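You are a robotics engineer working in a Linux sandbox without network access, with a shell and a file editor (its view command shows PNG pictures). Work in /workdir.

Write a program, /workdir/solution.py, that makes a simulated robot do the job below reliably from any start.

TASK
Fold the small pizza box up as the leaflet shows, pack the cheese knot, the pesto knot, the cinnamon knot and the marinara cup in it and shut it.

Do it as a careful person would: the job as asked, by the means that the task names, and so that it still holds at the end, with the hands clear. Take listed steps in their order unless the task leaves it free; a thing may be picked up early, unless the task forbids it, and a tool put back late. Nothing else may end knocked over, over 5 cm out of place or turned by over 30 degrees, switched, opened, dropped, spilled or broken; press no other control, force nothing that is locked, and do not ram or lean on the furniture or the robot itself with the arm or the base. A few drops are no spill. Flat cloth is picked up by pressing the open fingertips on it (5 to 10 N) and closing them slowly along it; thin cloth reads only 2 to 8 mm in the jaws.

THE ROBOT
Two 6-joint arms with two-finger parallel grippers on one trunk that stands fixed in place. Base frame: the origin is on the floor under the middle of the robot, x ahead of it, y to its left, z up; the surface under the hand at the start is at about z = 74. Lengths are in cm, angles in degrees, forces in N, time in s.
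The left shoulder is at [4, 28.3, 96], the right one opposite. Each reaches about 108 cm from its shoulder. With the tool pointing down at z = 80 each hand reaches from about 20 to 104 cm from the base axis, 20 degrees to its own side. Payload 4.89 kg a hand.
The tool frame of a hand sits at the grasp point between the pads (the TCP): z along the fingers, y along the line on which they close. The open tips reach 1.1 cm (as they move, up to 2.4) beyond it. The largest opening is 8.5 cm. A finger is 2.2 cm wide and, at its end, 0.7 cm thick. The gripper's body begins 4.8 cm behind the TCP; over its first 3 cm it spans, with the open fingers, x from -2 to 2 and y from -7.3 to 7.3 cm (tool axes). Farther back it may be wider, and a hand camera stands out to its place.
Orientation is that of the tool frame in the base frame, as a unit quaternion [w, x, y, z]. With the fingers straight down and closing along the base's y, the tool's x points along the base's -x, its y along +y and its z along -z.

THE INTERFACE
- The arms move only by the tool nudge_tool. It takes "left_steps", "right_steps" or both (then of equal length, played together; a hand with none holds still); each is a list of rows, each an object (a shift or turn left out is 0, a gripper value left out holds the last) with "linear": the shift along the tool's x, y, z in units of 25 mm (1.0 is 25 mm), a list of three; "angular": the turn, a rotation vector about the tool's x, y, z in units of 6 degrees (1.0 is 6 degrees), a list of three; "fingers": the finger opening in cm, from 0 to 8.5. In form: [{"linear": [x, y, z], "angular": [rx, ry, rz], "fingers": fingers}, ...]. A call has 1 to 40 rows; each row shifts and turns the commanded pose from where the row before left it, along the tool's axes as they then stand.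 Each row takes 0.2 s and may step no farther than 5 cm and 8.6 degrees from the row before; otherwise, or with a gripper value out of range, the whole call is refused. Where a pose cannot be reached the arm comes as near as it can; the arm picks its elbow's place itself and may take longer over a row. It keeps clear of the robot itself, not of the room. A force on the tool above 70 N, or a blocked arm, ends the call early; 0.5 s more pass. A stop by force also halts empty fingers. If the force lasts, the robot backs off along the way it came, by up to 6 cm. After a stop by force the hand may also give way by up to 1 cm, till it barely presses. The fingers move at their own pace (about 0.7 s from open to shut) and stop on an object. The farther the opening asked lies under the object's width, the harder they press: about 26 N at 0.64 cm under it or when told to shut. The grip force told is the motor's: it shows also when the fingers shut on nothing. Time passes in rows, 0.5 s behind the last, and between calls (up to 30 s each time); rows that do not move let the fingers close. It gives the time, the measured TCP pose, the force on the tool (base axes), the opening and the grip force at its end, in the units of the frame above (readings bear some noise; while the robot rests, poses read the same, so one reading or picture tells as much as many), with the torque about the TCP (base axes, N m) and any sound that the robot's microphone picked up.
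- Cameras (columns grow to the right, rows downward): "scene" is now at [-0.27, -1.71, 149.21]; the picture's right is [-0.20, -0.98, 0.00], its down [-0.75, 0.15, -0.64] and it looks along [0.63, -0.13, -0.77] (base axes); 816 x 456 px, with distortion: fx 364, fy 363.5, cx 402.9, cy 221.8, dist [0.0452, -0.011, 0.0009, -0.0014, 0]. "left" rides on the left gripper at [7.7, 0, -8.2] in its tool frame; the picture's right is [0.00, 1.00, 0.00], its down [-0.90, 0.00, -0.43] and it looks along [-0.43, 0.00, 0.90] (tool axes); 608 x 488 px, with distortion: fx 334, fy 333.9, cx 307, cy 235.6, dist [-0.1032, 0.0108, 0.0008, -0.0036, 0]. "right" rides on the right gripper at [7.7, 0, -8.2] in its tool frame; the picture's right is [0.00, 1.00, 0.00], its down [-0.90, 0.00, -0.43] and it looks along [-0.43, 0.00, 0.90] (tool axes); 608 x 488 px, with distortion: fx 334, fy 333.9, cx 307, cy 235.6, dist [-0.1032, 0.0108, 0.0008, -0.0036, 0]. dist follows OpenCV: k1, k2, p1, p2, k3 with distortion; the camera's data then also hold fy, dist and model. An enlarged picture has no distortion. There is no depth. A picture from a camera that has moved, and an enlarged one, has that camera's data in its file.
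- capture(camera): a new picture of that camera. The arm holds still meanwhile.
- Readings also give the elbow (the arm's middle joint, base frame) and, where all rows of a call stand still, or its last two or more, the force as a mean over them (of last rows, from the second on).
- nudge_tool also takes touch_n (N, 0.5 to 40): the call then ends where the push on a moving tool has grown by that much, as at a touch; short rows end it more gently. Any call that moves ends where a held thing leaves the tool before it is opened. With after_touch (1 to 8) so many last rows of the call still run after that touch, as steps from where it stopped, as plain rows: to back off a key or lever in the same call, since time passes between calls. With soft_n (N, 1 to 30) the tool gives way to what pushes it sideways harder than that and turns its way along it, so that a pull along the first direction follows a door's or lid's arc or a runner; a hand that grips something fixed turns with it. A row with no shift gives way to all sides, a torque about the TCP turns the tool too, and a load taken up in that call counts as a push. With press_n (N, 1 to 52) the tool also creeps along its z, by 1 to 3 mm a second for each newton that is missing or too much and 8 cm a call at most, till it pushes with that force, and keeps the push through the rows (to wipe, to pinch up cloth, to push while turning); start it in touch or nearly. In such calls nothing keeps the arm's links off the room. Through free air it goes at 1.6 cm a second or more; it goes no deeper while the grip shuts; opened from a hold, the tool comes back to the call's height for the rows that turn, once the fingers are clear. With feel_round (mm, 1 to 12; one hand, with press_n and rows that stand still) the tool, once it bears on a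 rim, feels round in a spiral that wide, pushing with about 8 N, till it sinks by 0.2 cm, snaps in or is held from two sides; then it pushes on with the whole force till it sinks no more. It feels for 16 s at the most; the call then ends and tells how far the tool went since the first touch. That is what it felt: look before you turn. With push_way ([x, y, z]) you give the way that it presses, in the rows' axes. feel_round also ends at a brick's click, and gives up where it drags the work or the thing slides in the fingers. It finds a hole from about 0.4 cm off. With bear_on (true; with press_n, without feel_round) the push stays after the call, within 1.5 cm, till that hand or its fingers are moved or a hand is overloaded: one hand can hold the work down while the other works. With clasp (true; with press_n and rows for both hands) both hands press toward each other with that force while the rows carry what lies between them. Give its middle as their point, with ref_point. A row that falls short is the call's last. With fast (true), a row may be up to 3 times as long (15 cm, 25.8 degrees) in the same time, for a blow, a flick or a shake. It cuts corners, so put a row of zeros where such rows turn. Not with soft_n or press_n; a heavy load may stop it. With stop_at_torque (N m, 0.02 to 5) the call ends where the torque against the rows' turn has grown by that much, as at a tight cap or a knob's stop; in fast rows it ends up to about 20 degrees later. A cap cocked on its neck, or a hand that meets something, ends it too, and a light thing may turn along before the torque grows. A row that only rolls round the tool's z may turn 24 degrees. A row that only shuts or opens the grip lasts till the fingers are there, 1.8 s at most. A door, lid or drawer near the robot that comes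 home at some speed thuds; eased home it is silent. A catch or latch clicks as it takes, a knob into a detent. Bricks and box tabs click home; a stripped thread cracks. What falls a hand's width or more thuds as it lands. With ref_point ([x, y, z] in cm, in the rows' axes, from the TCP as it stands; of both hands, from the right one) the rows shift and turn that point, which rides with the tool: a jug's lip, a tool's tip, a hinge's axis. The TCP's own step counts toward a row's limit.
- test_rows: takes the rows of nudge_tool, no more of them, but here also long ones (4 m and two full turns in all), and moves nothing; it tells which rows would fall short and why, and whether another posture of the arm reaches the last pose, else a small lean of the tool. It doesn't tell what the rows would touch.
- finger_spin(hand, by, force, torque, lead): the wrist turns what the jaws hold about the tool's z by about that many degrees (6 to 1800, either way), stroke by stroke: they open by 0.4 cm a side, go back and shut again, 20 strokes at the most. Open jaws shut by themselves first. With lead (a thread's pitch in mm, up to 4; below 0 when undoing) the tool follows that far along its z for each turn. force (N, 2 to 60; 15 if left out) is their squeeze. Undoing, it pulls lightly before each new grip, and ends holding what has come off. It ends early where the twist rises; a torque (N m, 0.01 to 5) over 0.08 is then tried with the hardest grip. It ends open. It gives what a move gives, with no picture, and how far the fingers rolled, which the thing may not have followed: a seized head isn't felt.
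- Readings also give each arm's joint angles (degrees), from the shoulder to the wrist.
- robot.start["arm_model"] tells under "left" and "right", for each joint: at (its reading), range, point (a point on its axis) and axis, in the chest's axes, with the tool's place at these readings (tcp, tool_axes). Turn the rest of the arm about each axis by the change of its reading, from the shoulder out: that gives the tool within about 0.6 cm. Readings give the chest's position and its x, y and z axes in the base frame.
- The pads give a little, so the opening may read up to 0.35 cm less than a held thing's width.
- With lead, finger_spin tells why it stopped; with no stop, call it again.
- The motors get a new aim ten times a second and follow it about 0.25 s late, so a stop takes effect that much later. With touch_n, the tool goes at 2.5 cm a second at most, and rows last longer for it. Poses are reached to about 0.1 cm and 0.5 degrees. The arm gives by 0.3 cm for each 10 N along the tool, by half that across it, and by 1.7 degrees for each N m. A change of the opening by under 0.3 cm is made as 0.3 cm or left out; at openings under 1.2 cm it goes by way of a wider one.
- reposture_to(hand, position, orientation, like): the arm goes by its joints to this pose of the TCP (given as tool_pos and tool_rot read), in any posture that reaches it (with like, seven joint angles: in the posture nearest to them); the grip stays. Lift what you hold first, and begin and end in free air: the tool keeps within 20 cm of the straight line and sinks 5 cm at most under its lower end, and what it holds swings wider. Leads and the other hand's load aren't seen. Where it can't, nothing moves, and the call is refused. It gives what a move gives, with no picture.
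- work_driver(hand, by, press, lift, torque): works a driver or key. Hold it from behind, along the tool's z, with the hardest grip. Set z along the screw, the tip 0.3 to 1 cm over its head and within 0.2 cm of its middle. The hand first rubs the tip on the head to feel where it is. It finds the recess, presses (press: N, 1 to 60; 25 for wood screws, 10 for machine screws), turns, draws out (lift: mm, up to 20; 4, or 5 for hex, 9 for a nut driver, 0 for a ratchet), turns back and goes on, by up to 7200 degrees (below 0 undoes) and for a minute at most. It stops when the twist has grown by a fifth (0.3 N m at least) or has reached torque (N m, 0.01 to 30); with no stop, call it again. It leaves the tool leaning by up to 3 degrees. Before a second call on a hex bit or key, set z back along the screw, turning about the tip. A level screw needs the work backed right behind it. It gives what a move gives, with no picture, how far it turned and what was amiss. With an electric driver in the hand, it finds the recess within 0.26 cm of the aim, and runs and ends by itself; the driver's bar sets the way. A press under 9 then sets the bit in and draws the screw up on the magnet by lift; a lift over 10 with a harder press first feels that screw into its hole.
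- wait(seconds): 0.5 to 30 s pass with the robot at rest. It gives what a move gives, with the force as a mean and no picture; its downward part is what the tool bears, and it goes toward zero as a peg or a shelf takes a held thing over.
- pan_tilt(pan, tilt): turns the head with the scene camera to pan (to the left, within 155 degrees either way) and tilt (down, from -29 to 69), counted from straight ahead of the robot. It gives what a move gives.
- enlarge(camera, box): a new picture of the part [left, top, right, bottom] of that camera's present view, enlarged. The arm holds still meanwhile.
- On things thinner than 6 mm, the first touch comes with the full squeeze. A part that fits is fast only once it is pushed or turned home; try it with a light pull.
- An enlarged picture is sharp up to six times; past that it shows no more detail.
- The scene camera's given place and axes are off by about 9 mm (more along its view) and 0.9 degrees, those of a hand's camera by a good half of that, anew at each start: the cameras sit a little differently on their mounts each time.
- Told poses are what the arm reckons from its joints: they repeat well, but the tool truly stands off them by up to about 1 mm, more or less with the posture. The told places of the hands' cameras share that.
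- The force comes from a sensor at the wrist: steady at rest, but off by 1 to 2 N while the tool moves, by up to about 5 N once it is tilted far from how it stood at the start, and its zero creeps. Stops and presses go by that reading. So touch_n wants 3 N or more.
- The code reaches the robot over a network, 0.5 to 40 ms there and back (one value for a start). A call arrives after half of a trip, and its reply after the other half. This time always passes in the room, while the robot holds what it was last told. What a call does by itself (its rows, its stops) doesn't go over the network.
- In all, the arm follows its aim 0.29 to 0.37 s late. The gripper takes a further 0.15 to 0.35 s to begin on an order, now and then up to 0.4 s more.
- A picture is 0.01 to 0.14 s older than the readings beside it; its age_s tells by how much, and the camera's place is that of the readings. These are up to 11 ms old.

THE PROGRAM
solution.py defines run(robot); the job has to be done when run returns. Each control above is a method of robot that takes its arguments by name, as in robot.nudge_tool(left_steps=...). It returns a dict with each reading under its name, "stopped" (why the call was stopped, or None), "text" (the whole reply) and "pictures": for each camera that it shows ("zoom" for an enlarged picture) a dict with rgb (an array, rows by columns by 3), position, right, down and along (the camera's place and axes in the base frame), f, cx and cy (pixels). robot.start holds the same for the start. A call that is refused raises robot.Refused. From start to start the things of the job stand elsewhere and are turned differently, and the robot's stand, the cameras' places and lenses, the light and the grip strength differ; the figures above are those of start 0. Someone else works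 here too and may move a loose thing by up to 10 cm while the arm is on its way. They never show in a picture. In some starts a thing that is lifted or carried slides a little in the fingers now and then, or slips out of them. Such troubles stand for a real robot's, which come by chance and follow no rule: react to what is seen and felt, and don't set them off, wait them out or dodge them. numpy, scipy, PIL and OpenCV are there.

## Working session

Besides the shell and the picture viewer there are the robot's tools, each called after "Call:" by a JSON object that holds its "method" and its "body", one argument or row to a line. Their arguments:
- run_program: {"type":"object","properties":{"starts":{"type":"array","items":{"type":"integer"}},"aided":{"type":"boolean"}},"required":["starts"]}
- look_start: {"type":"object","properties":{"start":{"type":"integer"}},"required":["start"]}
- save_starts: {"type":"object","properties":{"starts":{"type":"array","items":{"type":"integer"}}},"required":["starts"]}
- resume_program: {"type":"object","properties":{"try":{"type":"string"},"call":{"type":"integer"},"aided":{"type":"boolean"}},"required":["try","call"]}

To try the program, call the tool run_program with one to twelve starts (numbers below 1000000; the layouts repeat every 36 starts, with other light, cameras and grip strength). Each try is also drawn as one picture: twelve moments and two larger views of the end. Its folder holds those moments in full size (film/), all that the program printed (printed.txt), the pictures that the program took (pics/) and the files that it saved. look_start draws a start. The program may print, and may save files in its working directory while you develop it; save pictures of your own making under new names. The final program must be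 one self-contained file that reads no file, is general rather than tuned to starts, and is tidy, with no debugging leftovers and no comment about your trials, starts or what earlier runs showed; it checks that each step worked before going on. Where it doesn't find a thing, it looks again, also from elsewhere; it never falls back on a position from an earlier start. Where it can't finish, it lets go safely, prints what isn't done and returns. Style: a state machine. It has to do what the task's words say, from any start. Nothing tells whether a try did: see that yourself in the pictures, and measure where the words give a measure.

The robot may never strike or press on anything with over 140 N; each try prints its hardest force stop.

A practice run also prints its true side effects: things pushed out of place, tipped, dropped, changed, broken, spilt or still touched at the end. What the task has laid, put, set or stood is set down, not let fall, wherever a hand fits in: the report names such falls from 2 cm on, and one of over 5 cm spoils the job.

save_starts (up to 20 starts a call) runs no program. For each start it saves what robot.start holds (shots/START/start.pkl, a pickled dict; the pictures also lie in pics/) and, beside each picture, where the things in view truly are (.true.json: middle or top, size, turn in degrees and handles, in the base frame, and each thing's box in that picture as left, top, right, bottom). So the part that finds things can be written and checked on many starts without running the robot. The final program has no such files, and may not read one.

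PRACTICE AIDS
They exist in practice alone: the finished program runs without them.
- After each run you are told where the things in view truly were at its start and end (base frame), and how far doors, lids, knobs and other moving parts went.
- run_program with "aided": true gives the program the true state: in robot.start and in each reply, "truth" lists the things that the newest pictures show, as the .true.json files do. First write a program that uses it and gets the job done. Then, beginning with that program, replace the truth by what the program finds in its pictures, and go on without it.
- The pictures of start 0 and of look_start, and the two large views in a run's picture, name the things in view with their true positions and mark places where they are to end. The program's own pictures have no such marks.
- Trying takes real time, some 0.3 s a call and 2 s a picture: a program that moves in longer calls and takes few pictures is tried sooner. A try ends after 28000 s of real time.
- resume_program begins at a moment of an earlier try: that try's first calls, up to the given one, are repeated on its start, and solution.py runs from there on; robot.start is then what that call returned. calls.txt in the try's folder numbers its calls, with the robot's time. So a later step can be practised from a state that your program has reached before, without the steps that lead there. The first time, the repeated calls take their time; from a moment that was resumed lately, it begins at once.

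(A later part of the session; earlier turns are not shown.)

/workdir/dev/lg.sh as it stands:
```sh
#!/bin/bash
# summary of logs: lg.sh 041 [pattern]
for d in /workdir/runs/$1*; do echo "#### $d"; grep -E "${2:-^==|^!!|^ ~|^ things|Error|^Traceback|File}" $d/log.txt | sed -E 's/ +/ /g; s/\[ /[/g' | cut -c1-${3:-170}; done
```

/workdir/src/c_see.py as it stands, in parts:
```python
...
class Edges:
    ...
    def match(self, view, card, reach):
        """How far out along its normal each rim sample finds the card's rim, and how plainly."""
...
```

```bash
cd /workdir; dev/lg.sh 042 "" 130
```

```text
#### /workdir/runs/042_start13
 ~ [25] survey err [-0.03 0.02 -1.03] 
 things {'CK': array([-0.08, -0.06]), 'PK': array([0.04, -0.09]), 'MC': array([0.12, 0.06])}
== [24] t=42.5 slide_box box [72.64 -3.11 -163.03]
 ~ [27] locate err [-0.18 -0.08 -1.2 ] 
 ~ [36] inspect err [-0.03 -0.08 -0.29] 
== [35] t=67.9 fold_panel right side box [77.7 -0.52 -163.29]
 ~ [40] locate err [0.04 0.04 -0.24] 
 ~ [44] locate err [0.01 0.06 -0.32] 
 ~ [63] inspect err [0.04 -0.01 -0.89] RS 90/88
 ~ judge right side ok
== [62] t=129.8 slide_box box [78.06 -0.9 -162.89]
 ~ [66] locate err [0.08 0.13 -0.79] 
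 ~ [74] inspect err [0.02 -0.07 -0.53] 
== [73] t=157.4 fold_panel left side box [66.13 -3.88 -123.53]
 ~ [78] locate err [0.08 -0.25 -0.72] 
 ~ [82] locate err [0.12 -0.2 -0.76] 
 ~ [100] inspect err [0.03 -0.05 -0.88] LS 92/90
 ~ judge left side ok
== [99] t=214.8 fold_ear right front ear box [66.34 -3.89 -125.88]
 ~ [104] locate err [0.17 0.05 -1.1 ] 
 ~ [108] locate err [0.12 -0.04 -0.57] 
 ~ [117] inspect err [0.11 -0.12 -0.86] RFE 5/92
 ~ judge right front ear ok
== [116] t=255.0 fold_ear left back ear box [66.34 -4.02 -125.86]
 ~ [121] locate err [0.12 -0.15 -0.85] 
 ~ [125] locate err [0.01 -0.15 -0.94] 
 ~ [134] inspect err [-0.08 -0.08 -0.93] LBE 93/91
 ~ judge left back ear ok
== [133] t=294.2 fold_ear right back ear box [66.48 -3.89 -125.93]
 ~ [138] locate err [-0.05 0.22 -0.85] 
 ~ [142] locate err [0.23 -0.08 0.15] 
 ~ [151] inspect err [-0.01 -0.14 -0.84] RBE 94/94
 ~ judge right back ear ok
== [150] t=336.4 fold_ear left front ear box [66.59 -4.02 -125.84]
 ~ [155] locate err [0.09 -0.4 -1.02] 
 ~ [159] locate err [0.09 -0.38 -1.08] 
 ~ [168] inspect err [0.02 -0.17 -0.74] LFE 93/92
 ~ judge left front ear ok
== [167] t=375.5 roll_front front box [66.65 -3.92 -125.74]
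 ~ [172] locate err [0.13 -0.07 -0.27] 
 ~ [176] locate err [0.36 -0.02 -0.78] 
 ~ FAILED locate the box is not where it was
 ~ [206] locate err [0. 0. 0.] 
 ~ [216] inspect err [0.05 -0. -0.35] FW 29/22 WT 40/39 IW 54/56
 ~ judge front NOT OK
== [215] t=471.2 roll_front front box [67.77 -4.34 -125.35]
 ~ [220] locate err [0.17 0.12 0.26] 
 ~ [224] locate err [0.3 0.04 -0.5 ] 
!! roll front: the edge is not felt where it should be
 ~ [239] inspect err [-0.06 0.01 -0.18] FW 27/22 WT 68/38 IW 84/56
== [238] t=513.7 roll_front front box [67.84 -4.06 -125.18]
 ~ [243] locate err [0.14 0.12 0.44] 
 ~ FAILED locate the box is not where it was
 ~ [247] locate err [0. 0. 0.] 
!! roll front: the edge is not felt where it should be
 ~ [262] inspect err [-0.06 -0. -0.99] FW 24/22 WT 38/38 IW 56/56
== [261] t=556.1 roll_front front box [67.73 -3.75 -124.99]
 ~ [266] locate err [0.15 0.12 -0.37] 
 ~ FAILED locate the box is not where it was
 ~ [270] locate err [0. 0. 0.] 
!! roll front: the edge is not felt where it should be
 ~ [285] inspect err [-0.11 0.01 -0.73] FW 22/22 WT 40/38 IW 56/56
== [284] t=598.7 roll_front front box [67.67 -3.52 -124.73]
 ~ [289] locate err [0.12 0.16 -0.02] 
 ~ [293] locate err [0.24 0.15 -0.68] 
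!! roll front: the edge is not felt where it should be
 ~ [308] inspect err [-0.11 0.02 -0.48] FW 22/22 WT 38/38 IW 57/56
== [307] t=641.3 roll_front front box [67.68 -3.33 -124.48]
 ~ [312] locate err [0.12 0.16 0.23] 
 ~ FAILED locate the box is not where it was
 ~ [316] locate err [0. 0. 0.] 
!! roll front: the edge is not felt where it should be
 ~ [331] inspect err [-0.12 0.08 -0.23] FW 22/22 WT 38/38 IW 57/56
== [330] t=683.8 roll_front front box [67.74 -3.14 -124.23]
 ~ [335] locate err [0.13 0.18 0.47] 
 ~ [339] locate err [0.24 0.06 -0.06] 
!! roll front: the edge is not felt where it should be
 ~ [354] inspect err [-0.06 0.03 -1.07] FW 24/22 WT 66/38 IW 98/56
== [353] t=726.5 roll_front front box [67.76 -2.96 -124.07]
 ~ [358] locate err [0.19 0.12 -0.29] 
 ~ [362] locate err [0.24 0.08 -0.92] 
!! roll front: the edge is not felt where it should be
 ~ [377] inspect err [-0.1 0.02 -0.81] FW 22/22 WT 40/38 IW 56/56
== [376] t=769.0 roll_front front box [67.77 -2.73 -123.81]
 ~ [381] locate err [0.14 0.13 -0.1 ] 
 ~ FAILED locate the box is not where it was
 ~ [385] locate err [0. 0. 0.] 
!! roll front: the edge is not felt where it should be
 ~ [400] inspect err [-0.05 -0.03 -0.53] FW 23/22 WT 39/38 IW 56/56
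== [399] t=811.9 roll_front front box [67.6 -2.54 -123.53]
 ~ [404] locate err [0.17 0.13 0.18] 
 ~ FAILED locate the box is not where it was
 ~ [408] locate err [0. 0. 0.] 
!! roll front: the edge is not felt where it should be
 ~ [423] inspect err [-0.02 0.03 -0.32] FW 25/22 WT 67/38 IW 84/56
== [422] t=854.8 roll_front front box [67.54 -2.4 -123.32]
 ~ [427] locate err [0.21 0.13 0.36] 
 ~ [431] locate err [0.29 0.09 -0.04] 
!! roll front: the edge is not felt where it should be
 ~ [446] inspect err [-0.01 -0.01 -1.03] FW 24/22 WT 38/38 IW 57/56
== [445] t=897.8 roll_front front box [67.5 -2.18 -123.03]
 ~ [450] locate err [0.19 0.13 -0.41] 
 ~ [454] locate err [0.31 0.11 -0.96] 
!! roll front: the edge is not felt where it should be
 ~ [469] inspect err [-0.04 -0.01 -0.76] FW 22/22 WT 40/38 IW 56/56
== [468] t=940.8 roll_front front box [67.42 -1.96 -122.76]
 ~ [473] locate err [0.18 0.16 -0.13] 
 ~ [477] locate err [0.28 0.08 -0.71] 
!! roll front: the edge is not felt where it should be
 ~ [492] inspect err [-0.07 -0.07 -0.52] FW 24/22 WT 38/38 IW 56/56
== [491] t=983.8 roll_front front box [67.28 -1.71 -122.52]
 ~ [496] locate err [0.13 0.09 0.05] 
 ~ FAILED locate the box is not where it was
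 ~ [500] locate err [0. 0. 0.] 
!! roll front: the edge is not felt where it should be
 ~ [515] inspect err [-0.06 -0.02 -0.29] FW 24/22 WT 38/38 IW 57/56
== [514] t=1026.8 roll_front front box [67.21 -1.54 -122.29]
 ~ [519] locate err [0.12 0.13 0.29] 
 ~ [523] locate err [0.4 0.09 -0.64] 
!! roll front: the edge is not felt where it should be
 ~ [538] inspect err [-0.06 -0.05 -1.04] FW 24/22 WT 38/38 IW 56/56
== [537] t=1069.8 roll_front front box [67.09 -1.22 -122.04]
 ~ [542] locate err [0.13 0.1 -0.48] 
 ~ [546] locate err [0.26 0.09 -0.92] 
!! roll front: the edge is not felt where it should be
!! Not done: front, right wing, left wing, flap, lift, raise, cheese knot, pesto knot, cinnamon knot, marinara cup, shut
== END t=1107.1 calls 558 cpu 24 [67. -1.1 -121. ] FW=22 WT=38 IW=56 RS=86 RFE=91 RBE=94 LFE=91 LBE=90
#### /workdir/runs/042_start30
 ~ [27] survey err [-0.08 0.07 -0.06] 
 things {'CK': array([0.17, -0.05]), 'PK': array([0.08, -0.05]), 'MC': array([0.07, -0.04])}
== [26] t=56.1 slide_box box [44.99 -64.55 -171.06]
 ~ [29] locate err [-0.09 0.14 -0.15] 
 ~ [38] inspect err [-0.03 0.08 -0.28] 
== [37] t=78.6 fold_panel right side box [45.14 -56.77 -171.28]
 ~ [42] locate err [-0.13 0.06 -0.35] 
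 ~ [46] locate err [-0.15 0.01 -0.47] 
 ~ [70] inspect err [-0.03 -0.04 0.16] RS 93/90
 ~ judge right side ok
== [69] t=150.1 slide_box box [45.62 -57.45 -170.84]
 ~ [72] locate err [0.17 0.05 0.16] 
 ~ [79] inspect err [0. 0.09 0.33] 
== [78] t=169.9 fold_panel left side box [39.61 -60.39 -170.67]
 ~ [83] locate err [-0.15 -0.02 0.36] 
 ~ [87] locate err [-0.19 -0.18 0.22] 
 ~ [114] inspect err [-0.05 0.03 0.06] LS 18/15
 ~ judge left side NOT OK
== [113] t=243.0 fold_panel left side box [39.36 -61.22 -171.94]
 ~ [118] locate err [-0.2 -0.03 0.13] 
 ~ [122] locate err [-0.13 -0.15 -0.02] 
!! fold panel: the edge is not felt where it should be
 ~ [151] inspect err [-0.06 0.07 -0.4 ] LS 35/33
== [150] t=311.4 slide_box box [36.67 -62.66 -172.4 ]
 ~ [153] locate err [0.17 0.07 -0.44] 
!! slide box: an arm fell short of its pose
 ~ [160] inspect err [-0.07 0.11 0.26] LS 37/32
== [159] t=331.1 fold_panel left side box [36.78 -56.6 -172.74]
 ~ [164] locate err [0.06 0.09 0.45] 
 ~ [168] locate err [-0. -0.01 0.31] 
 ~ [178] inspect err [-0.12 0.03 0.12] LS 92/91
 ~ judge left side ok
== [177] t=383.1 fold_ear left back ear box [36.92 -57.31 -172.88]
 ~ [182] locate err [-0.14 -0.02 0.26] 
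 ~ [186] locate err [-0.31 -0.22 -0.16] 
 ~ [195] inspect err [-0.13 0.03 -0.09] LBE 93/94
 ~ judge left back ear ok
== [194] t=429.3 fold_ear right back ear box [37.03 -57.61 -173.09]
 ~ [199] locate err [-0.09 0.03 0.03] 
 ~ [203] locate err [0.01 -0.06 0.25] 
 ~ [212] inspect err [-0.09 -0.03 0.13] RBE 93/92
 ~ judge right back ear ok
== [211] t=470.9 slide_box box [37.09 -57.96 -172.87]
 ~ [214] locate err [0.03 -0.01 -0.14] 
 ~ [221] inspect err [-0.13 -0.02 0.21] 
== [220] t=496.2 fold_ear right front ear box [46.22 -48.96 -212.79]
 ~ [225] locate err [-0.03 -0.1 0.2 ] 
 ~ [229] locate err [0.08 -0.08 0.2 ] 
 ~ [238] inspect err [-0.07 -0.13 0.15] RFE 100/94
 ~ judge right front ear ok
== [237] t=541.3 slide_box box [46.33 -48.93 -212.85]
!! slide box: there is no place for the next step
 ~ [240] inspect err [-0.09 -0.05 0.18] RFE 100/94
== [239] t=544.8 slide_box box [46.3 -49. -212.82]
!! slide box: there is no place for the next step
 ~ [242] inspect err [-0.09 -0.08 0.2 ] RFE 101/94
== [241] t=548.1 slide_box box [46.31 -48.98 -212.8 ]
!! slide box: there is no place for the next step
 ~ [244] inspect err [-0.09 -0.07 0.17] RFE 125/94
== [243] t=551.4 slide_box box [46.31 -48.99 -212.83]
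!! slide box: there is no place for the next step
 ~ [246] inspect err [-0.07 -0.08 0.18] RFE 101/94
== [245] t=554.7 slide_box box [46.3 -48.97 -212.82]
!! slide box: there is no place for the next step
 ~ [248] inspect err [-0.08 -0.08 0.17] RFE 105/94
== [247] t=558.0 slide_box box [46.31 -48.97 -212.83]
!! slide box: there is no place for the next step
 ~ [250] inspect err [-0.07 -0.07 0.17] RFE 96/94
== [249] t=561.2 slide_box box [46.3 -48.98 -212.83]
!! slide box: there is no place for the next step
 ~ [252] inspect err [-0.07 -0.09 0.18] RFE 96/94
== [251] t=564.5 slide_box box [46.31 -48.97 -212.82]
!! slide box: there is no place for the next step
 ~ [254] inspect err [-0.09 -0.08 0.15] RFE 94/94
== [253] t=567.7 slide_box box [46.32 -48.98 -212.85]
!! slide box: there is no place for the next step
 ~ [256] inspect err [-0.09 -0.11 0.17] RFE 125/94
== [255] t=570.9 slide_box box [46.34 -48.95 -212.83]
!! slide box: there is no place for the next step
 ~ [258] inspect err [-0.12 -0.1 0.17] RFE 125/94
== [257] t=574.2 slide_box box [46.35 -48.98 -212.83]
 ~ [260] locate err [0.01 -0.01 -0.03] 
 ~ [267] inspect err [-0.1 -0.01 0.23] 
== [266] t=599.2 fold_ear left front ear box [34.39 -48.95 -152.77]
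 ~ [271] locate err [-0.06 -0.14 0.13] 
 ~ [275] locate err [-0.03 -0.13 0.09] 
 ~ [284] inspect err [-0.17 -0.03 0.18] LFE 100/92
 ~ judge left front ear ok
== [283] t=640.6 slide_box box [34.44 -48.9 -152.82]
 ~ [286] locate err [-0.32 0.03 0.06] 
 ~ [295] inspect err [0.12 -0.22 0.35] 
== [294] t=680.8 roll_front front box [31.57 -67.24 -12.65]
 ~ [299] locate err [0.1 -0.32 0.63] 
 ~ [303] locate err [0.02 -0.33 0.75] 
 ~ [335] locate err [-0.17 -0.32 -0.14] 
 ~ [345] inspect err [0.08 -0.25 0.29] FW 95/90 WT -1/90 IW 9/89
 ~ judge front ok
== [344] t=784.5 fold_panel right wing box [31.32 -68.97 -12.71]
 ~ [349] locate err [0.09 -0.09 0.23] 
 ~ [353] locate err [0.11 0.03 -0.08] 
 ~ [376] inspect err [-0.01 -0.03 -0.13] RW 105/91
 ~ judge right wing ok
== [375] t=853.2 slide_box box [30.78 -69.23 -14.13]
 ~ [378] locate err [0.34 -0.08 0.31] 
 ~ [385] inspect err [-0.01 -0.08 -0.76] 
== [384] t=876.2 fold_panel flap box [42.77 -66.18 -14.76]
 ~ [389] locate err [0.2 0.06 -0.16] 
 ~ [393] locate err [-0.02 0.07 -0.47] 
 ~ [412] inspect err [0.04 0.03 0. ] FLAP 70/67
 ~ judge flap ok
== [411] t=936.6 fold_panel left wing box [42.95 -66.18 -15. ]
 ~ [416] locate err [0.08 -0.05 0.01] 
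 ~ [420] locate err [0.21 0.01 0.11] 
!! fold panel: stopped in row 6 (right hand): the force on the tool passed its limit at 70 N (the readings are from after the stop
 ~ [427] inspect err [0.04 -0.01 0.07] LW -6/0
== [426] t=969.0 fold_panel left wing box [43.03 -66.42 -14.93]
 ~ [431] locate err [0.11 -0.08 0.01] 
 ~ [435] locate err [0.13 -0.03 0.05] 
!! fold panel: stopped in row 6 (right hand): the force on the tool passed its limit at 70 N (the readings are from after the stop
!! recover: stopped in row 2 (right hand): the force on the tool passed its limit at 70 N (the readings are from after the stop); 
!! Not done: left wing, lift, raise, cheese knot, pesto knot, cinnamon knot, marinara cup, shut
== END t=996.2 calls 441 cpu 48 [43.2 -66.7 -15. ] FLAP=67 RW=91 RBE=92 LS=91 LBE=94
```

```bash
cd /workdir; cat > dev/sh.sh <<'EOF'
#!/bin/bash
# sh.sh RUN FROM TO [width]: calls of a log
awk -v a=$2 -v b=$3 '{ if (match($0,/\[[0-9]+\]/)) { n=substr($0,RSTART+1,RLENGTH-2)+0 }; if (n>=a && n<=b) print }' /workdir/runs/$1*/log.txt | sed -E 's/ +/ /g; s/\[ /[/g; s/ \]/]/g; s/stopped in row ([0-9]+) \([a-z]+ hand\): the force on the tool changed[^|]*/TOUCH\1 /; s/stopped in row ([0-9]+) \(([a-z]+) hand\): the force on the tool passed[^|]*/LIMIT\1\2 /; s/ op 0.0 gf [0-9.]+//; s/ t=[0-9.]+//; s/([0-9]\.[0-9])[0-9]+( [-0-9. ]+\] *(op|\||TOU|LIM))/\1\2/g' | sed -E "s/ (${5:-XXX})=-?[0-9]+//g" | cut -c1-${4:-170}
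EOF
chmod +x dev/sh.sh; dev/sh.sh 042_start30 47 66 150 'RFE|RBE'; dev/sh.sh 042_start30 84 148 150 'RFE|RBE|RS'; dev/sh.sh 042_start30 417 441 150 'RFE|RBE|RS|LS|LBE|LFE|FW|WT|IW'
```

```text
 [47] r n5 tip [16.24 0.03 0.63] F [0.2 0.56 0.] | [45.4 -57.5 -171.] 
 [48] r n3 tip [16.22 0.03 0.61] F [-0.0 0.51 0.1] | [45.4 -57.5 -171.] 
 [49] r n6 tip [16.26 0.01 0.04] F [-0.1 -1.89 11.2] | [45.5 -57.6 -171.] 
 [50] r n1 tip [15.79 -0.05 0.05] F [0.0 1. 0.5] | [45.5 -57.6 -171.] 
 [51] r n5 tip [15.14 0.11 0.06] F [16.5 4.49 1.2] | [45.8 -57.6 -171.] 
 [52] r n3 tip [15.01 0.12 0.04] F [19.8 5.9 1.4] | [45.9 -57.6 -171.] 
 [53] r n3 tip [14.99 0.12 0.04] F [21.1 3.7 1.7] | [45.9 -57.6 -171.] 
 [54] r n12 tip [13.55 0.05 2.71] F [0.1 0.58 -0.1] | [46. -57.6 -171.] RS=5
 [55] r n4 tip [15.95 -0.04 0.18] F [-0.3 0.16 -0.3] | [46. -57.6 -171.] RS=5
 [56] r n1 tip [15.73 0.02 0.05] F [-0.0 -0.1 -0.3] | [46. -57.6 -171.] RS=5
 [57] r n6 tip [14.93 0.01 0.04] F [18.3 2.4 2.7] | [46. -57.6 -171.] RS=5
 [58] r n3 tip [14.8 0.07 0.06] F [27.0 4.14 5.9] | [46.1 -57.6 -171.] RS=4
 [59] r n12 tip [13.69 0.09 2.9] F [16.8 2.53 6.1] | [46.2 -57.6 -171.] RS=39
 [60] r n4 tip [15.91 0.03 0.12] F [-0.0 0.51 0.1] | [46.2 -57.6 -171.] RS=15
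 [61] r n2 tip [14.71 -0. 0.07] F [0. 0. -0.1] | [46.2 -57.6 -171.] RS=15
 [62] r n40 tip [6.41 0.05 1.64] F [1.7 -1.98 11.6] | [46.1 -57.7 -171.] RS=158
 [63] r n6 tip [6.4 0.05 1.63] F [1.4 -1.74 11.7] | [46.1 -57.7 -171.] RS=158
 [64] r n7 tip [12.26 0. 5.02] F [-0.4 0.37 -0.4] | [46.1 -57.7 -171.] RS=90
 [65] r n5 tip [12.24 -0.02 12.02] F [-0.3 0.45 -1.2] | [46.1 -57.7 -171.] RS=90
 [66] l n4 tip [-2.67 -2.61 0.99] F [-4.7 -1.51 10.4] | [45.8 -57.7 -171.] RS=90
 [84] l n5 tip [2.45 -3.07 2.19] F [-0.7 -1.09 -0.4] | [39.6 -60.3 -171.]
 [85] l n8 tip [2.43 -3.05 1.02] F [-0.7 -0.89 -0.2] TOUCH6 | [39.6 -60.4 -171.]
 [86] l n7 tip [2.34 -2.18 0.98] F [0.9 -15.25 38.4] | [39.8 -61.2 -171.]
 ~ [87] locate err [-0.19 -0.18 0.22] 
 [88] r n5 tip [-16.31 -0.02 0.68] F [-0.3 0.16 0.2] | [39.8 -61.2 -171.]
 [89] r n3 tip [-16.31 -0.02 0.68] F [-0.3 0.16 -0.1] | [39.8 -61.2 -171.]
 [90] r n6 tip [-16.2 -0. 0.02] F [2.2 -1.17 8.] | [39.8 -61.2 -171.]
 [91] r n1 tip [-15.81 -0. 0.05] F [-2.0 -0.88 2.5] | [39.8 -61.2 -171.]
 [92] r n5 tip [-15.11 0.03 0.05] F [-16.3 2.76 -0.2] | [39.8 -61.2 -171.]
 [93] r n3 tip [-14.97 0.14 0.08] F [-17.2 3.61 0.6] | [39.6 -61.3 -171.]
 [94] r n3 tip [-14.87 0.18 0.11] F [-19.9 3.65 0.] | [39.5 -61.4 -171.]
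 [95] r n3 tip [-14.81 0.22 0.08] F [-20.8 3.59 -0.1] | [39.5 -61.4 -171.]
 [96] r n12 tip [-13.25 -0.05 2.65] F [-0.4 0.28 -0.4] | [39.5 -61.4 -171.] LS=2
 [97] r n4 tip [-15.9 -0.01 0.09] F [0.0 0.71 -0.1] | [39.5 -61.4 -171.] LS=2
 [98] r n1 tip [-15.69 -0.03 0.05] F [-0.5 -0.12 2.6] | [39.5 -61.4 -171.] LS=2
 [99] r n7 tip [-14.71 0.13 0.18] F [-20.2 1.87 0.9] | [39.4 -61.5 -171.] LS=3
 [100] r n3 tip [-14.49 0.21 0.17] F [-20.1 3.58 0.1] | [39.2 -61.6 -172.] LS=4
 [101] r n3 tip [-14.35 0.24 0.22] F [-21.1 5.35 1.3] | [39.1 -61.6 -172.] LS=4
 [102] r n3 tip [-14.31 0.26 0.22] F [-26.7 4.54 0.9] | [39. -61.6 -172.] LS=4
 [103] r n12 tip [-13.24 0.26 3.09] F [-17.5 4.97 7.1] | [39. -61.6 -172.] LS=39
 [104] r n5 tip [-15.84 -0.08 0.06] F [0.4 0.23 -0.1] | [39. -61.6 -172.] LS=15
 [105] r n2 tip [-14.66 -0.08 0.03] F [-0.0 0.11 -0.4] | [39. -61.7 -172.] LS=15
 [106] r n40 tip [-6.39 4.96 1.12] F [0.1 -0.33 0.5] | [39.1 -61.7 -172.] LS=15
 [107] r n11 tip [-6.39 4.96 1.12] F [-0.2 0.15 0.8] | [39.1 -61.7 -172.] LS=15
 [108] r n7 tip [-12.24 5.02 4.95] F [0.0 0.2 0.] | [39.1 -61.7 -172.] LS=15
 [109] r n5 tip [-12.22 5.07 12.43] F [-0.0 0.31 -0.5] | [39.1 -61.7 -172.] LS=15
 [110] l n4 tip [2.78 -2.71 1.] F [4.0 -0.66 10.1] | [39.2 -61.6 -172.] LS=15
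 [111] l n7 tip [2.6 -12.69 11.41] F [-1.0 -0.33 -1.5] | [39.3 -61.2 -172.] LS=15
 [112] l n16 tip [-18.73 -63.74 35.63] F [-0.0 -0.39 -0.2] | [39.3 -61.2 -172.] LS=15
 [113] r n5 tip [-4.11 -0.1 25.7] F [-0.1 -0.28 -1.6] op 8.52 gf 0.1 | [39.3 -61.2 -172.] LS=15
 ~ [114] inspect err [-0.05 0.03 0.06] LS 18/15
 ~ judge left side NOT OK
== [113] fold_panel left side box [39.36 -61.22 -171.94]
 [115] l n16 tip [2.54 -12.94 11.96] F [-0.7 -0.71 -1.2] | [39.3 -61.2 -172.] LS=15
 [116] r n5 tip [-16.27 -0.04 11.95] F [0.0 0.2 -0.4] | [39.3 -61.2 -172.] LS=15
 ~ [118] locate err [-0.2 -0.03 0.13] 
 [119] l n5 tip [2.46 -3.02 2.21] F [-1. -0.6 -0.9] | [39.3 -61.2 -172.] LS=15
 [120] l n8 tip [2.45 -3.02 1.04] F [-1.1 -1.05 -0.2] TOUCH6 | [39.3 -61.2 -172.] LS=15
 [121] l n7 tip [2.34 -2.12 0.99] F [1.9 -17.1 38.3] | [39.6 -62.1 -172.] LS=15
 ~ [122] locate err [-0.13 -0.15 -0.02] 
 [123] r n5 tip [-16.23 -0.01 0.65] F [-0.0 0.31 -0.1] | [39.6 -62.1 -172.] LS=15
 [124] r n3 tip [-16.26 -0.02 0.65] F [-0.2 -0.07 0.1] | [39.6 -62.1 -172.] LS=15
 [125] r n6 tip [-16.18 0.03 0.04] F [2.6 -0.47 8.4] | [39.6 -62.1 -172.] LS=15
 [126] r n1 tip [-15.71 -0.03 0.03] F [-0.6 0.3 1.1] | [39.6 -62.1 -172.] LS=15
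 [127] r n5 tip [-14.97 0.07 0.17] F [-9.4 0.72 1.4] | [39.6 -62.1 -172.] LS=16
 [128] r n4 tip [-14.81 0.12 0.32] F [-18. 3.4 4.6] | [39.5 -62.2 -172.] LS=18
 [129] r n3 tip [-14.71 0.21 0.42] F [-20.8 3.03 5.3] | [39.4 -62.3 -172.] LS=19
 [130] r n12 tip [-13.25 0.05 2.76] F [-4.6 2.26 -1.8] | [39.4 -62.3 -172.] LS=50
 [131] r n4 tip [-15.97 0.03 0.17] F [-0.0 0.41 0.7] | [39.4 -62.3 -172.] LS=21
 [132] r n1 tip [-15.71 0.01 0.03] F [-1.0 1.16 1.4] | [39.4 -62.3 -172.] LS=21
 [133] r n7 tip [-14.54 -0. 0.31] F [-15.8 -0.41 5.5] | [39.4 -62.3 -172.] LS=25
 [134] r n3 tip [-14.38 0.08 0.54] F [-22.2 -0.12 8.6] | [39.3 -62.3 -172.] LS=27
 [135] r n3 tip [-14.29 0.12 0.6] F [-22.6 -0.06 10.] | [39.3 -62.4 -172.] LS=28
 [136] r n3 tip [-14.24 0.15 0.66] F [-25.5 0.95 11.1] | [39.3 -62.4 -172.] LS=29
 [137] r n12 tip [-12.59 0.01 2.64] F [-4.3 0.71 -1.8] | [39.3 -62.4 -172.] LS=57
 [138] r n5 tip [-15.96 -0.01 0.11] F [-0.4 -0.04 0.] | [39.3 -62.4 -172.] LS=26
 [139] r n1 tip [-15.78 0.03 0.02] F [-0.4 0.37 1.2] | [39.3 -62.4 -172.] LS=26
 [140] r n9 tip [-14.11 -0.01 0.49] F [-20.8 -2.23 9.9] | [39.3 -62.4 -173.] LS=32
 [141] r n3 tip [-13.26 0.03 0.17] F [-9.0 0.46 3.9] | [39.2 -62.4 -173.] LS=47
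 [142] r n4 tip [-12.89 0.04 0.37] F [-12.1 -2.44 8.9] | [39.2 -62.4 -173.] LS=53
 [143] r n4 tip [-12.49 0.05 0.63] F [-13.8 -1.9 13.9] | [39.2 -62.4 -173.] LS=58
 [144] r n4 tip [-12.05 0.04 0.88] F [-15.1 -3.73 20.7] | [39.2 -62.4 -173.] LS=64
!! fold panel: the edge is not felt where it should be
 [145] l n4 tip [2.78 -2.67 1.01] F [2.7 1.34 10.1] | [39.2 -62.4 -173.] LS=63
 [146] l n7 tip [2.62 -12.78 11.35] F [-0.9 -0.37 -1.5] | [36.8 -62.6 -173.] LS=34
 [147] r n3 tip [-11.53 -0.06 0.8] F [-0.3 0.65 -0.2] | [36.7 -62.6 -172.] LS=33
 [148] r n6 tip [-11.53 -0.07 12.26] F [-0.1 0.13 -0.2] | [36.6 -62.6 -172.] LS=33
 [417] l n4 tip [2.98 28.96 1.87] F [0.0 0.44 0.1] | [42.9 -66.2 -15.] FLAP=67 RW=91
 [418] l n8 tip [2.98 28.92 0.67] F [-0.1 0.26 1.] TOUCH6 | [42.9 -66.2 -15.] FLAP=67 RW=91
 [419] l n7 tip [3.08 28.8 0.58] F [-10.6 14.4 42.8] | [42.9 -66.4 -15.] FLAP=67 RW=91
 ~ [420] locate err [0.21 0.01 0.11] 
 [421] r n5 tip [-14.92 25.5 0.6] F [1.0 -0.03 0.1] | [42.9 -66.4 -15.] FLAP=67 RW=91
 [422] r n3 tip [-14.92 25.5 0.6] F [1.1 -0.32 -0.1] | [42.9 -66.4 -15.] FLAP=67 RW=91
 [423] r n6 tip [-14.93 25.5 0.05] F [1.4 0.1 0.6] LIMIT6right | [43. -66.4 -15.] FLAP=67 RW=91
!! fold panel: LIMIT6right 
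 [424] l n6 tip [3.06 33.06 12.] F [-0.0 0.29 -0.4] | [43. -66.4 -15.] FLAP=67 RW=91
 [425] r n6 tip [-14.91 25.46 11.91] F [1.1 -0.2 0.1] | [43. -66.4 -15.] FLAP=67 RW=91
 [426] r n8 tip [4.28 7.08 25.69] F [1.2 -0.08 -0.7] op 8.52 gf 0.1 | [43. -66.4 -15.] FLAP=67 RW=91
 ~ [427] inspect err [0.04 -0.01 0.07] LW -6/0
== [426] fold_panel left wing box [43.03 -66.42 -14.93]
 [428] l n2 tip [3. 33.11 12.02] F [0.0 0.32 -0.3] | [43. -66.4 -15.] FLAP=67 RW=91
 [429] r n8 tip [-15.03 25.55 12.07] F [1.7 -0.46 0.1] | [43. -66.4 -15.] FLAP=67 RW=91
 ~ [431] locate err [0.11 -0.08 0.01] 
 [432] l n4 tip [3.02 28.99 1.87] F [0.1 0.66 -0.3] | [43. -66.4 -15.] FLAP=67 RW=91
 [433] l n8 tip [3.03 29.02 0.67] F [-0.4 0.5 0.6] TOUCH6 | [43. -66.4 -15.] FLAP=67 RW=91
 [434] l n7 tip [3.16 28.85 0.61] F [-9.9 14.5 41.9] | [43.1 -66.6 -15.] FLAP=67 RW=91
 ~ [435] locate err [0.13 -0.03 0.05] 
 [436] r n5 tip [-15.08 25.51 0.65] F [1.4 -0.24 -0.5] | [43.1 -66.6 -15.] FLAP=67 RW=91
 [437] r n3 tip [-15.09 25.51 0.65] F [1.5 -0.1 0.2] | [43.1 -66.6 -15.] FLAP=67 RW=91
 [438] r n6 tip [-15.11 25.47 0.11] F [-3.5 0.19 -1.8] LIMIT6right | [43.1 -66.7 -15.] FLAP=67 RW=91
!! fold panel: LIMIT6right 
 [439] l n3 tip [3.12 28.87 0.71] F [-0.1 1.09 -0.2] LIMIT2right | [43.2 -66.7 -15.] FLAP=67 RW=91
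!! recover: LIMIT2right 
!! Not done: left wing, lift, raise, cheese knot, pesto knot, cinnamon knot, marinara cup, shut
 [440] l n6 tip [3.01 33.11 12.18] F [0.2 0.27 -0.9] | [43.2 -66.7 -15.] FLAP=67 RW=91
 [441] r n6 tip [-14.88 25.48 12.05] F [1.1 0.31 -0.2] | [43.2 -66.7 -15.] FLAP=67 RW=91
== END calls 441 cpu 48 [43.2 -66.7 -15.] FLAP=67 RW=91
```

```bash
cd /workdir; dev/sh.sh 042_start13 173 214 175 'RBE|LBE'; dev/sh.sh 042_start30 300 343 175 'RBE|LBE|RS|LS' | sed -n '4,50p'
```

```text
 [173] r n4 tip [-0.04 4.01 2.1] F [-0.3 -0.15 -1.1] | [66.8 -4. -125.] RS=79 RFE=92 LS=80 LFE=92
 [174] r n8 tip [0. 3.99 0.85] F [-1.1 -0.17 -0.2] TOUCH6 | [66.8 -4. -125.] RS=79 RFE=92 LS=80 LFE=92
 [175] r n7 tip [-0.04 3.98 0.8] F [10.4 1.01 35.] | [66.8 -3.9 -125.] RS=79 RFE=92 LS=80 LFE=92
 ~ [176] locate err [0.36 -0.02 -0.78] 
 [177] l n4 tip [-0.01 -22.21 0.67] F [-0.5 -0.13 0.3] | [66.8 -3.9 -125.] RS=79 RFE=92 LS=80 LFE=92
 [178] l n3 tip [-0.01 -22.23 0.67] F [-0.5 0.0 0.3] | [66.8 -3.9 -125.] RS=79 RFE=92 LS=80 LFE=92
 [179] l n6 tip [0.05 -22.08 0.] F [-1.8 -1.07 6.3] | [66.8 -3.9 -125.] RS=79 RFE=92 LS=80 LFE=92
 [180] l n1 tip [0.05 -21.66 0.] F [-0.6 -1.97 2.3] | [66.8 -3.9 -125.] RS=79 RFE=92 LS=80 LFE=92
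 [181] l n4 tip [0.02 -21.38 0.01] F [-1.2 -12.76 4.3] | [66.9 -3.9 -125.] RS=79 RFE=92 LS=80 LFE=92
 [182] l n13 tip [-0. -20.78 3.15] F [-1.4 -9.43 1.3] | [66.9 -3.9 -125.] FW=8 WT=10 IW=9 RS=79 RFE=92 LS=80 LFE=92
 [183] l n12 tip [0.01 -18.52 4.43] F [-0.8 -4.44 2.2] | [66.9 -3.9 -125.] WT=32 IW=32 RS=79 RFE=92 LS=80 LFE=92
 [184] l n6 tip [0.04 -21.86 0.07] F [-0.6 -0.1 0.6] | [66.9 -3.9 -125.] WT=13 IW=13 RS=79 RFE=92 LS=80 LFE=92
 [185] l n32 tip [0.02 -5.8 6.2] F [-1.2 -6.18 7.8] | [66.9 -3.8 -125.] FW=93 WT=33 IW=50 RS=79 RFE=104 LS=80 LFE=108
 [186] l n12 tip [-0.06 -5.42 5.88] F [-2.0 0.34 4.8] | [66.9 -3.8 -125.] FW=92 WT=36 IW=52 RS=81 RFE=105 LS=81 LFE=105
 [187] l n8 tip [0.06 -8.32 5.75] F [0.5 -0.8 4.2] op 5.33 gf 0.6 | [66.9 -3.8 -125.] FW=41 WT=38 IW=65 RS=82 RFE=85 LS=82 LFE=85
 [188] l n3 tip [0.05 -8.43 4.55] F [0.4 -3.15 9.1] op 5.36 gf 2.8 | [66.9 -3.8 -125.] FW=31 WT=38 IW=85 RS=84 RFE=86 LS=84 LFE=86
 [189] l n3 tip [0.03 -8.14 4.64] F [0.7 -9.8 19.2] op 4.61 gf 7.9 | [66.9 -3.8 -125.] FW=38 WT=40 IW=87 RS=89 RFE=117 LS=89 LFE=117
 [190] l n3 tip [0.02 -8.22 4.64] F [1.2 -13.8 40.5] op 4.28 gf 13.8 | [66.9 -3.8 -125.] FW=39 WT=42 IW=86 RS=89 RFE=122 LS=89 LFE=122
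 [191] l n3 tip [0.03 -8.62 4.63] F [0.5 -15.9 49.6] op 3.53 gf 14.1 | [66.9 -3.8 -125.] FW=36 WT=61 IW=66 RS=89 RFE=122 LS=89 LFE=122
 [192] r n4 tip [-0.44 3.69 0.98] F [-0.6 -0.61 -1.1] | [67.5 -4.2 -125.] FW=27 WT=70 IW=96 RS=86 RFE=102 LS=86 LFE=102
 [193] r n7 tip [2.85 9.42 12.5] F [-0.6 -0.1 -1.1] | [67.5 -4.2 -125.] FW=27 WT=70 IW=96 RS=86 RFE=102 LS=86 LFE=102
 [194] r n8 tip [20.14 16.14 35.73] F [-0.5 -0.63 -0.2] | [67.5 -4.2 -125.] FW=26 WT=70 IW=96 RS=86 RFE=101 LS=86 LFE=101
 [195] l n5 tip [-0.02 -8.47 2.4] F [-0.0 -0.14 2.2] op 3.24 gf 0.2 | [67.5 -4.2 -125.] FW=21 WT=64 IW=96 RS=86 RFE=94 LS=86 LFE=94
 [196] l n5 tip [-0.01 -8.63 2.13] F [0.3 0.15 3.4] op 3.74 gf 0.6 | [67.4 -4.1 -125.] FW=19 WT=62 IW=95 RS=86 RFE=92 LS=86 LFE=92
 [197] l n5 tip [-0. -8.83 1.91] F [0.5 0.77 3.5] op 4.32 gf 0.8 | [67.3 -4. -125.] FW=17 WT=60 IW=92 RS=86 RFE=92 LS=86 LFE=92
 [198] l n4 tip [0.06 -8.98 1.94] F [0.5 0.13 3.1] op 4.64 gf 1.1 | [67.3 -4. -125.] FW=17 WT=58 IW=88 RS=86 RFE=92 LS=86 LFE=92
 [199] l n5 tip [0.01 -9.33 1.84] F [1.5 1.39 3.6] op 3.28 gf 1.0 | [67.3 -4. -125.] FW=17 WT=63 IW=94 RS=86 RFE=92 LS=86 LFE=92
 [200] l n5 tip [-0.02 -9.73 1.67] F [0.2 1.18 3.4] op 2.66 gf 1.0 | [67.3 -4. -125.] FW=12 WT=64 IW=96 RS=86 RFE=92 LS=86 LFE=92
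 [201] l n5 tip [-0. -10.34 1.57] F [0.9 0.28 3.3] op 1.91 gf 0.9 | [67.3 -4. -125.] FW=3 WT=64 IW=97 RS=86 RFE=92 LS=86 LFE=92
 [202] l n4 tip [0.01 -10.34 1.55] F [1.4 -0.45 3.8] op 5.04 gf 0.2 | [67.3 -4. -125.] WT=53 IW=82 RS=86 RFE=92 LS=86 LFE=92
 [203] l n6 tip [-0.07 -9.02 6.4] F [0.0 -0.22 0.1] op 5.04 gf 0.1 | [67.8 -4.3 -125.] FW=23 WT=39 IW=57 RS=86 RFE=92 LS=86 LFE=92
 [204] l n4 tip [-0.06 -8.99 12.34] F [-0.2 -0.68 -0.2] op 5.04 gf 0.2 | [67.8 -4.3 -125.] FW=23 WT=39 IW=56 RS=86 RFE=92 LS=86 LFE=92
 [205] l n4 tip [-0.06 -8.98 12.33] F [-0.3 -0.59 -0.4] | [67.8 -4.3 -125.] FW=23 WT=39 IW=56 RS=86 RFE=92 LS=86 LFE=92
 ~ FAILED locate the box is not where it was
 ~ [206] locate err [0. 0. 0.] 
 [207] l n2 tip [0. -9.19 6.47] F [-0.9 -0.91 0.2] | [67.8 -4.3 -125.] FW=23 WT=39 IW=56 RS=86 RFE=92 LS=86 LFE=92
 [208] l n7 tip [0.05 -9.17 4.11] F [-0.5 -0.04 0.1] | [67.8 -4.3 -125.] FW=23 WT=39 IW=56 RS=86 RFE=92 LS=86 LFE=92
 [209] l n1 tip [0.05 -9.33 6.54] F [-0.3 -0.23 0.1] | [67.8 -4.3 -125.] FW=23 WT=39 IW=56 RS=86 RFE=92 LS=86 LFE=92
 [210] l n4 tip [0.05 -9.33 6.54] F [-0.5 -0.26 0.] op 2.99 gf 0.0 | [67.8 -4.3 -125.] FW=23 WT=39 IW=56 RS=86 RFE=92 LS=86 LFE=92
 [211] l n2 tip [0.08 -9.32 3.05] F [-0.9 -0.27 0.9] op 2.99 gf 0.1 | [67.8 -4.3 -125.] FW=22 WT=39 IW=56 RS=86 RFE=92 LS=86 LFE=92
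 [212] l n5 tip [0.08 -9.31 3.05] F [-0.7 -0.3 0.5] | [67.8 -4.3 -125.] FW=22 WT=39 IW=56 RS=86 RFE=92 LS=86 LFE=92
 [213] l n4 tip [0.08 -9.31 3.05] F [-1.0 -0.25 0.4] op 2.99 gf 0.0 | [67.8 -4.3 -125.] FW=22 WT=39 IW=56 RS=86 RFE=92 LS=86 LFE=92
 [214] l n5 tip [0.02 -9.29 12.03] F [-0.3 0.21 -0.2] op 2.99 gf 0.1 | [67.8 -4.3 -125.] FW=22 WT=39 IW=56 RS=86 RFE=92 LS=86 LFE=92
 ~ [303] locate err [0.02 -0.33 0.75] 
 [304] r n5 tip [-0.04 -22.15 0.56] F [1.0 0.43 0.] | [31.5 -67.9 -13.] RFE=93 LFE=92
 [305] r n3 tip [-0.04 -22.14 0.59] F [0.9 0.21 0.] | [31.5 -67.9 -13.] RFE=93 LFE=92
 [306] r n5 tip [0.06 -22.18 0.04] F [-0.4 1.74 5.6] | [31.5 -67.9 -13.] RFE=93 LFE=92
 [307] r n1 tip [0.07 -21.68 0.03] F [0.4 -0.21 0.7] | [31.5 -67.9 -13.] RFE=93 LFE=92
 [308] r n4 tip [-0.01 -21.24 0.07] F [-0.1 -7.49 0.4] | [31.5 -67.9 -13.] RFE=93 LFE=92
 [309] r n3 tip [0. -21.25 0.15] F [0.7 -9.97 0.4] | [31.5 -67.9 -13.] RFE=93 LFE=92
 [310] r n13 tip [0.02 -20.63 3.34] F [1.1 -8.04 1.6] | [31.5 -67.9 -13.] FW=9 WT=10 IW=9 RFE=93 LFE=92
 [311] r n11 tip [0.05 -18.76 4.76] F [1.9 -6.73 4.7] | [31.5 -67.9 -13.] WT=44 IW=15 RFE=93 LFE=92
 [312] r n7 tip [0.03 -21.81 0.17] F [1.4 0.22 0.3] | [31.5 -67.9 -13.] WT=19 IW=2 RFE=93 LFE=92
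 [313] r n32 tip [0.05 -5.75 6.02] F [2.3 -1.02 3.9] | [31.5 -68. -13.] FW=91 WT=71 IW=14 RFE=102 LFE=96
 [314] r n12 tip [-0.01 -5.52 5.74] F [0.4 0.3 2.] | [31.5 -68. -13.] FW=89 WT=78 IW=11 RFE=96 LFE=92
 [315] r n8 tip [-0.01 -8.42 5.74] F [1.1 0.16 2.1] op 5.24 gf 0.4 | [31.5 -68. -13.] FW=85 WT=79 IW=9 RFE=94 LFE=92
 [316] r n3 tip [0.02 -8.46 4.34] F [0.4 1.22 4.1] op 5.28 gf 1.0 | [31.5 -68. -13.] FW=85 WT=93 IW=12 RFE=92 LFE=91
 [317] r n3 tip [0.02 -7.88 4.07] F [2.2 2.33 3.8] op 4.2 gf 1.3 | [31.5 -68. -13.] FW=87 WT=97 IW=14 RFE=90 LFE=90
 [318] r n3 tip [0.02 -7.99 3.13] F [1.1 -0.16 6.1] op 3.76 gf 1.0 | [31.5 -68. -13.] FW=88 WT=98 IW=28 RFE=90 LFE=90
 [319] r n3 tip [0.01 -8.34 2.7] F [-0.3 0.4 2.6] op 3.04 gf 1.9 stopped in row 3 (right hand): the held thing left the tool; the commanded pose is now the measured one | [31.
 [320] r n1 tip [0.05 -8.42 2.66] F [-0.3 1.66 3.4] op 2.88 gf 3.2 | [31.5 -68. -13.] FW=88 WT=98 IW=46 RFE=90 LFE=90
 [321] l n4 tip [0.07 8. 1.02] F [2.8 -1.52 6.1] | [31.5 -68. -13.] FW=88 WT=98 IW=47 RFE=90 LFE=90
 [322] l n7 tip [-0.01 18.02 11.68] F [-0.5 0.4 -1.6] | [31.5 -68.1 -13.] FW=88 WT=98 IW=47 RFE=90 LFE=90
 [323] l n2 tip [-0.02 18.02 11.67] F [-0.8 0.63 -1.4] | [31.5 -68.1 -13.] FW=88 WT=98 IW=47 RFE=90 LFE=90
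 [324] r n5 tip [0.09 -8.63 2.48] F [0.9 1.23 3.3] op 3.24 gf 0.8 | [31.5 -68.1 -13.] FW=88 WT=97 IW=49 RFE=90 LFE=90
 [325] r n5 tip [0.06 -8.83 2.23] F [0.7 0.27 3.1] op 3.84 gf 2.1 | [31.4 -68.2 -13.] FW=89 WT=98 IW=51 RFE=90 LFE=90
 [326] r n5 tip [0.07 -9.03 2.06] F [2.2 1. 3.3] op 4.37 gf 2.2 | [31.4 -68.2 -13.] FW=89 WT=98 IW=54 RFE=90 LFE=90
 [327] r n4 tip [0.01 -9.14 2.] F [1.7 1.91 2.] op 4.63 gf 0.5 | [31.4 -68.2 -13.] FW=89 WT=97 IW=57 RFE=90 LFE=90
 [328] r n5 tip [0.05 -9.5 2.25] F [0.9 1.64 9.7] op 3.55 gf 10.9 | [31.4 -68.2 -13.] FW=90 WT=81 IW=83 RFE=90 LFE=90
 [329] r n5 tip [0.04 -9.89 2.33] F [0.2 1.8 14.5] op 2.92 gf 8.4 | [31.4 -68.3 -12.] FW=90 WT=70 IW=102 RFE=91 LFE=91
 [330] r n5 tip [0.07 -10.36 2.3] F [2.3 2.86 18.4] op 2.44 gf 20.3 | [31.4 -68.5 -13.] FW=90 WT=71 IW=109 RFE=90 LFE=90
 [331] r n4 tip [-0.02 -10.32 2.45] F [1.8 1.23 -1.9] op 5.08 gf 0.0 | [31.3 -68.4 -13.] FW=90 WT=78 IW=102 RFE=90 LFE=90
 [332] r n6 tip [0.02 -9.12 6.55] F [0.6 -0.17 -0.2] op 5.08 gf 0.1 | [31.3 -68.4 -13.] FW=90 WT=78 IW=102 RFE=90 LFE=90
 [333] r n4 tip [0.01 -9.11 11.99] F [1.3 -0.12 0.] op 5.08 gf 0.1 | [31.3 -68.4 -13.] FW=90 WT=78 IW=102 RFE=90 LFE=90
 [334] r n4 tip [0.01 -9.12 11.99] F [0.9 0.0 0.] | [31.3 -68.4 -13.] FW=90 WT=78 IW=102 RFE=90 LFE=90
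 ~ [335] locate err [-0.17 -0.32 -0.14] 
 [336] r n2 tip [-0.01 -9.14 6.49] F [1.1 0.5 0.1] | [31.3 -68.4 -13.] FW=90 WT=78 IW=102 RFE=90 LFE=90
 [337] r n7 tip [-0.05 -9.41 5.35] F [-3.28 3.03 33.9] heard: click, click | [31.3 -68.4 -13.] FW=89 WT=91 IW=88 BW=-2 RFE=90 LFE=90
 [338] r n1 tip [-0.02 -9.28 6.48] F [1.3 0. 0.2] | [31.3 -68.4 -13.] FW=90 WT=91 IW=88 RFE=90 LFE=90
 [339] r n4 tip [-0.02 -9.28 6.5] F [1.2 0.2 0.2] op 3.0 gf 0.2 | [31.3 -68.4 -13.] FW=90 WT=91 IW=88 RFE=90 LFE=90
 [340] r n2 tip [-0.02 -9.31 3.02] F [0.4 0.5 -0.1] op 3.0 gf 0.0 | [31.3 -68.4 -13.] FW=90 WT=91 IW=88 RFE=90 LFE=90
 [341] r n5 tip [-0.02 -9.31 3.02] F [0.5 0.43 0.1] op 0.96 gf 40.8 | [31.3 -68.7 -13.] FW=90 WT=91 IW=89 RFE=90 LFE=90
 [342] r n4 tip [-0.01 -9.31 3.02] F [1.2 0.5 -0.1] op 3.04 gf 0.1 | [31.3 -68.7 -13.] FW=90 WT=90 IW=89 RFE=90 LFE=90
 [343] r n5 tip [-0.02 -9.27 12.04] F [1.1 0.27 -0.3] op 3.04 gf 0.0 | [31.3 -68.7 -13.] FW=90 WT=90 IW=89 RFE=90 LFE=90
```

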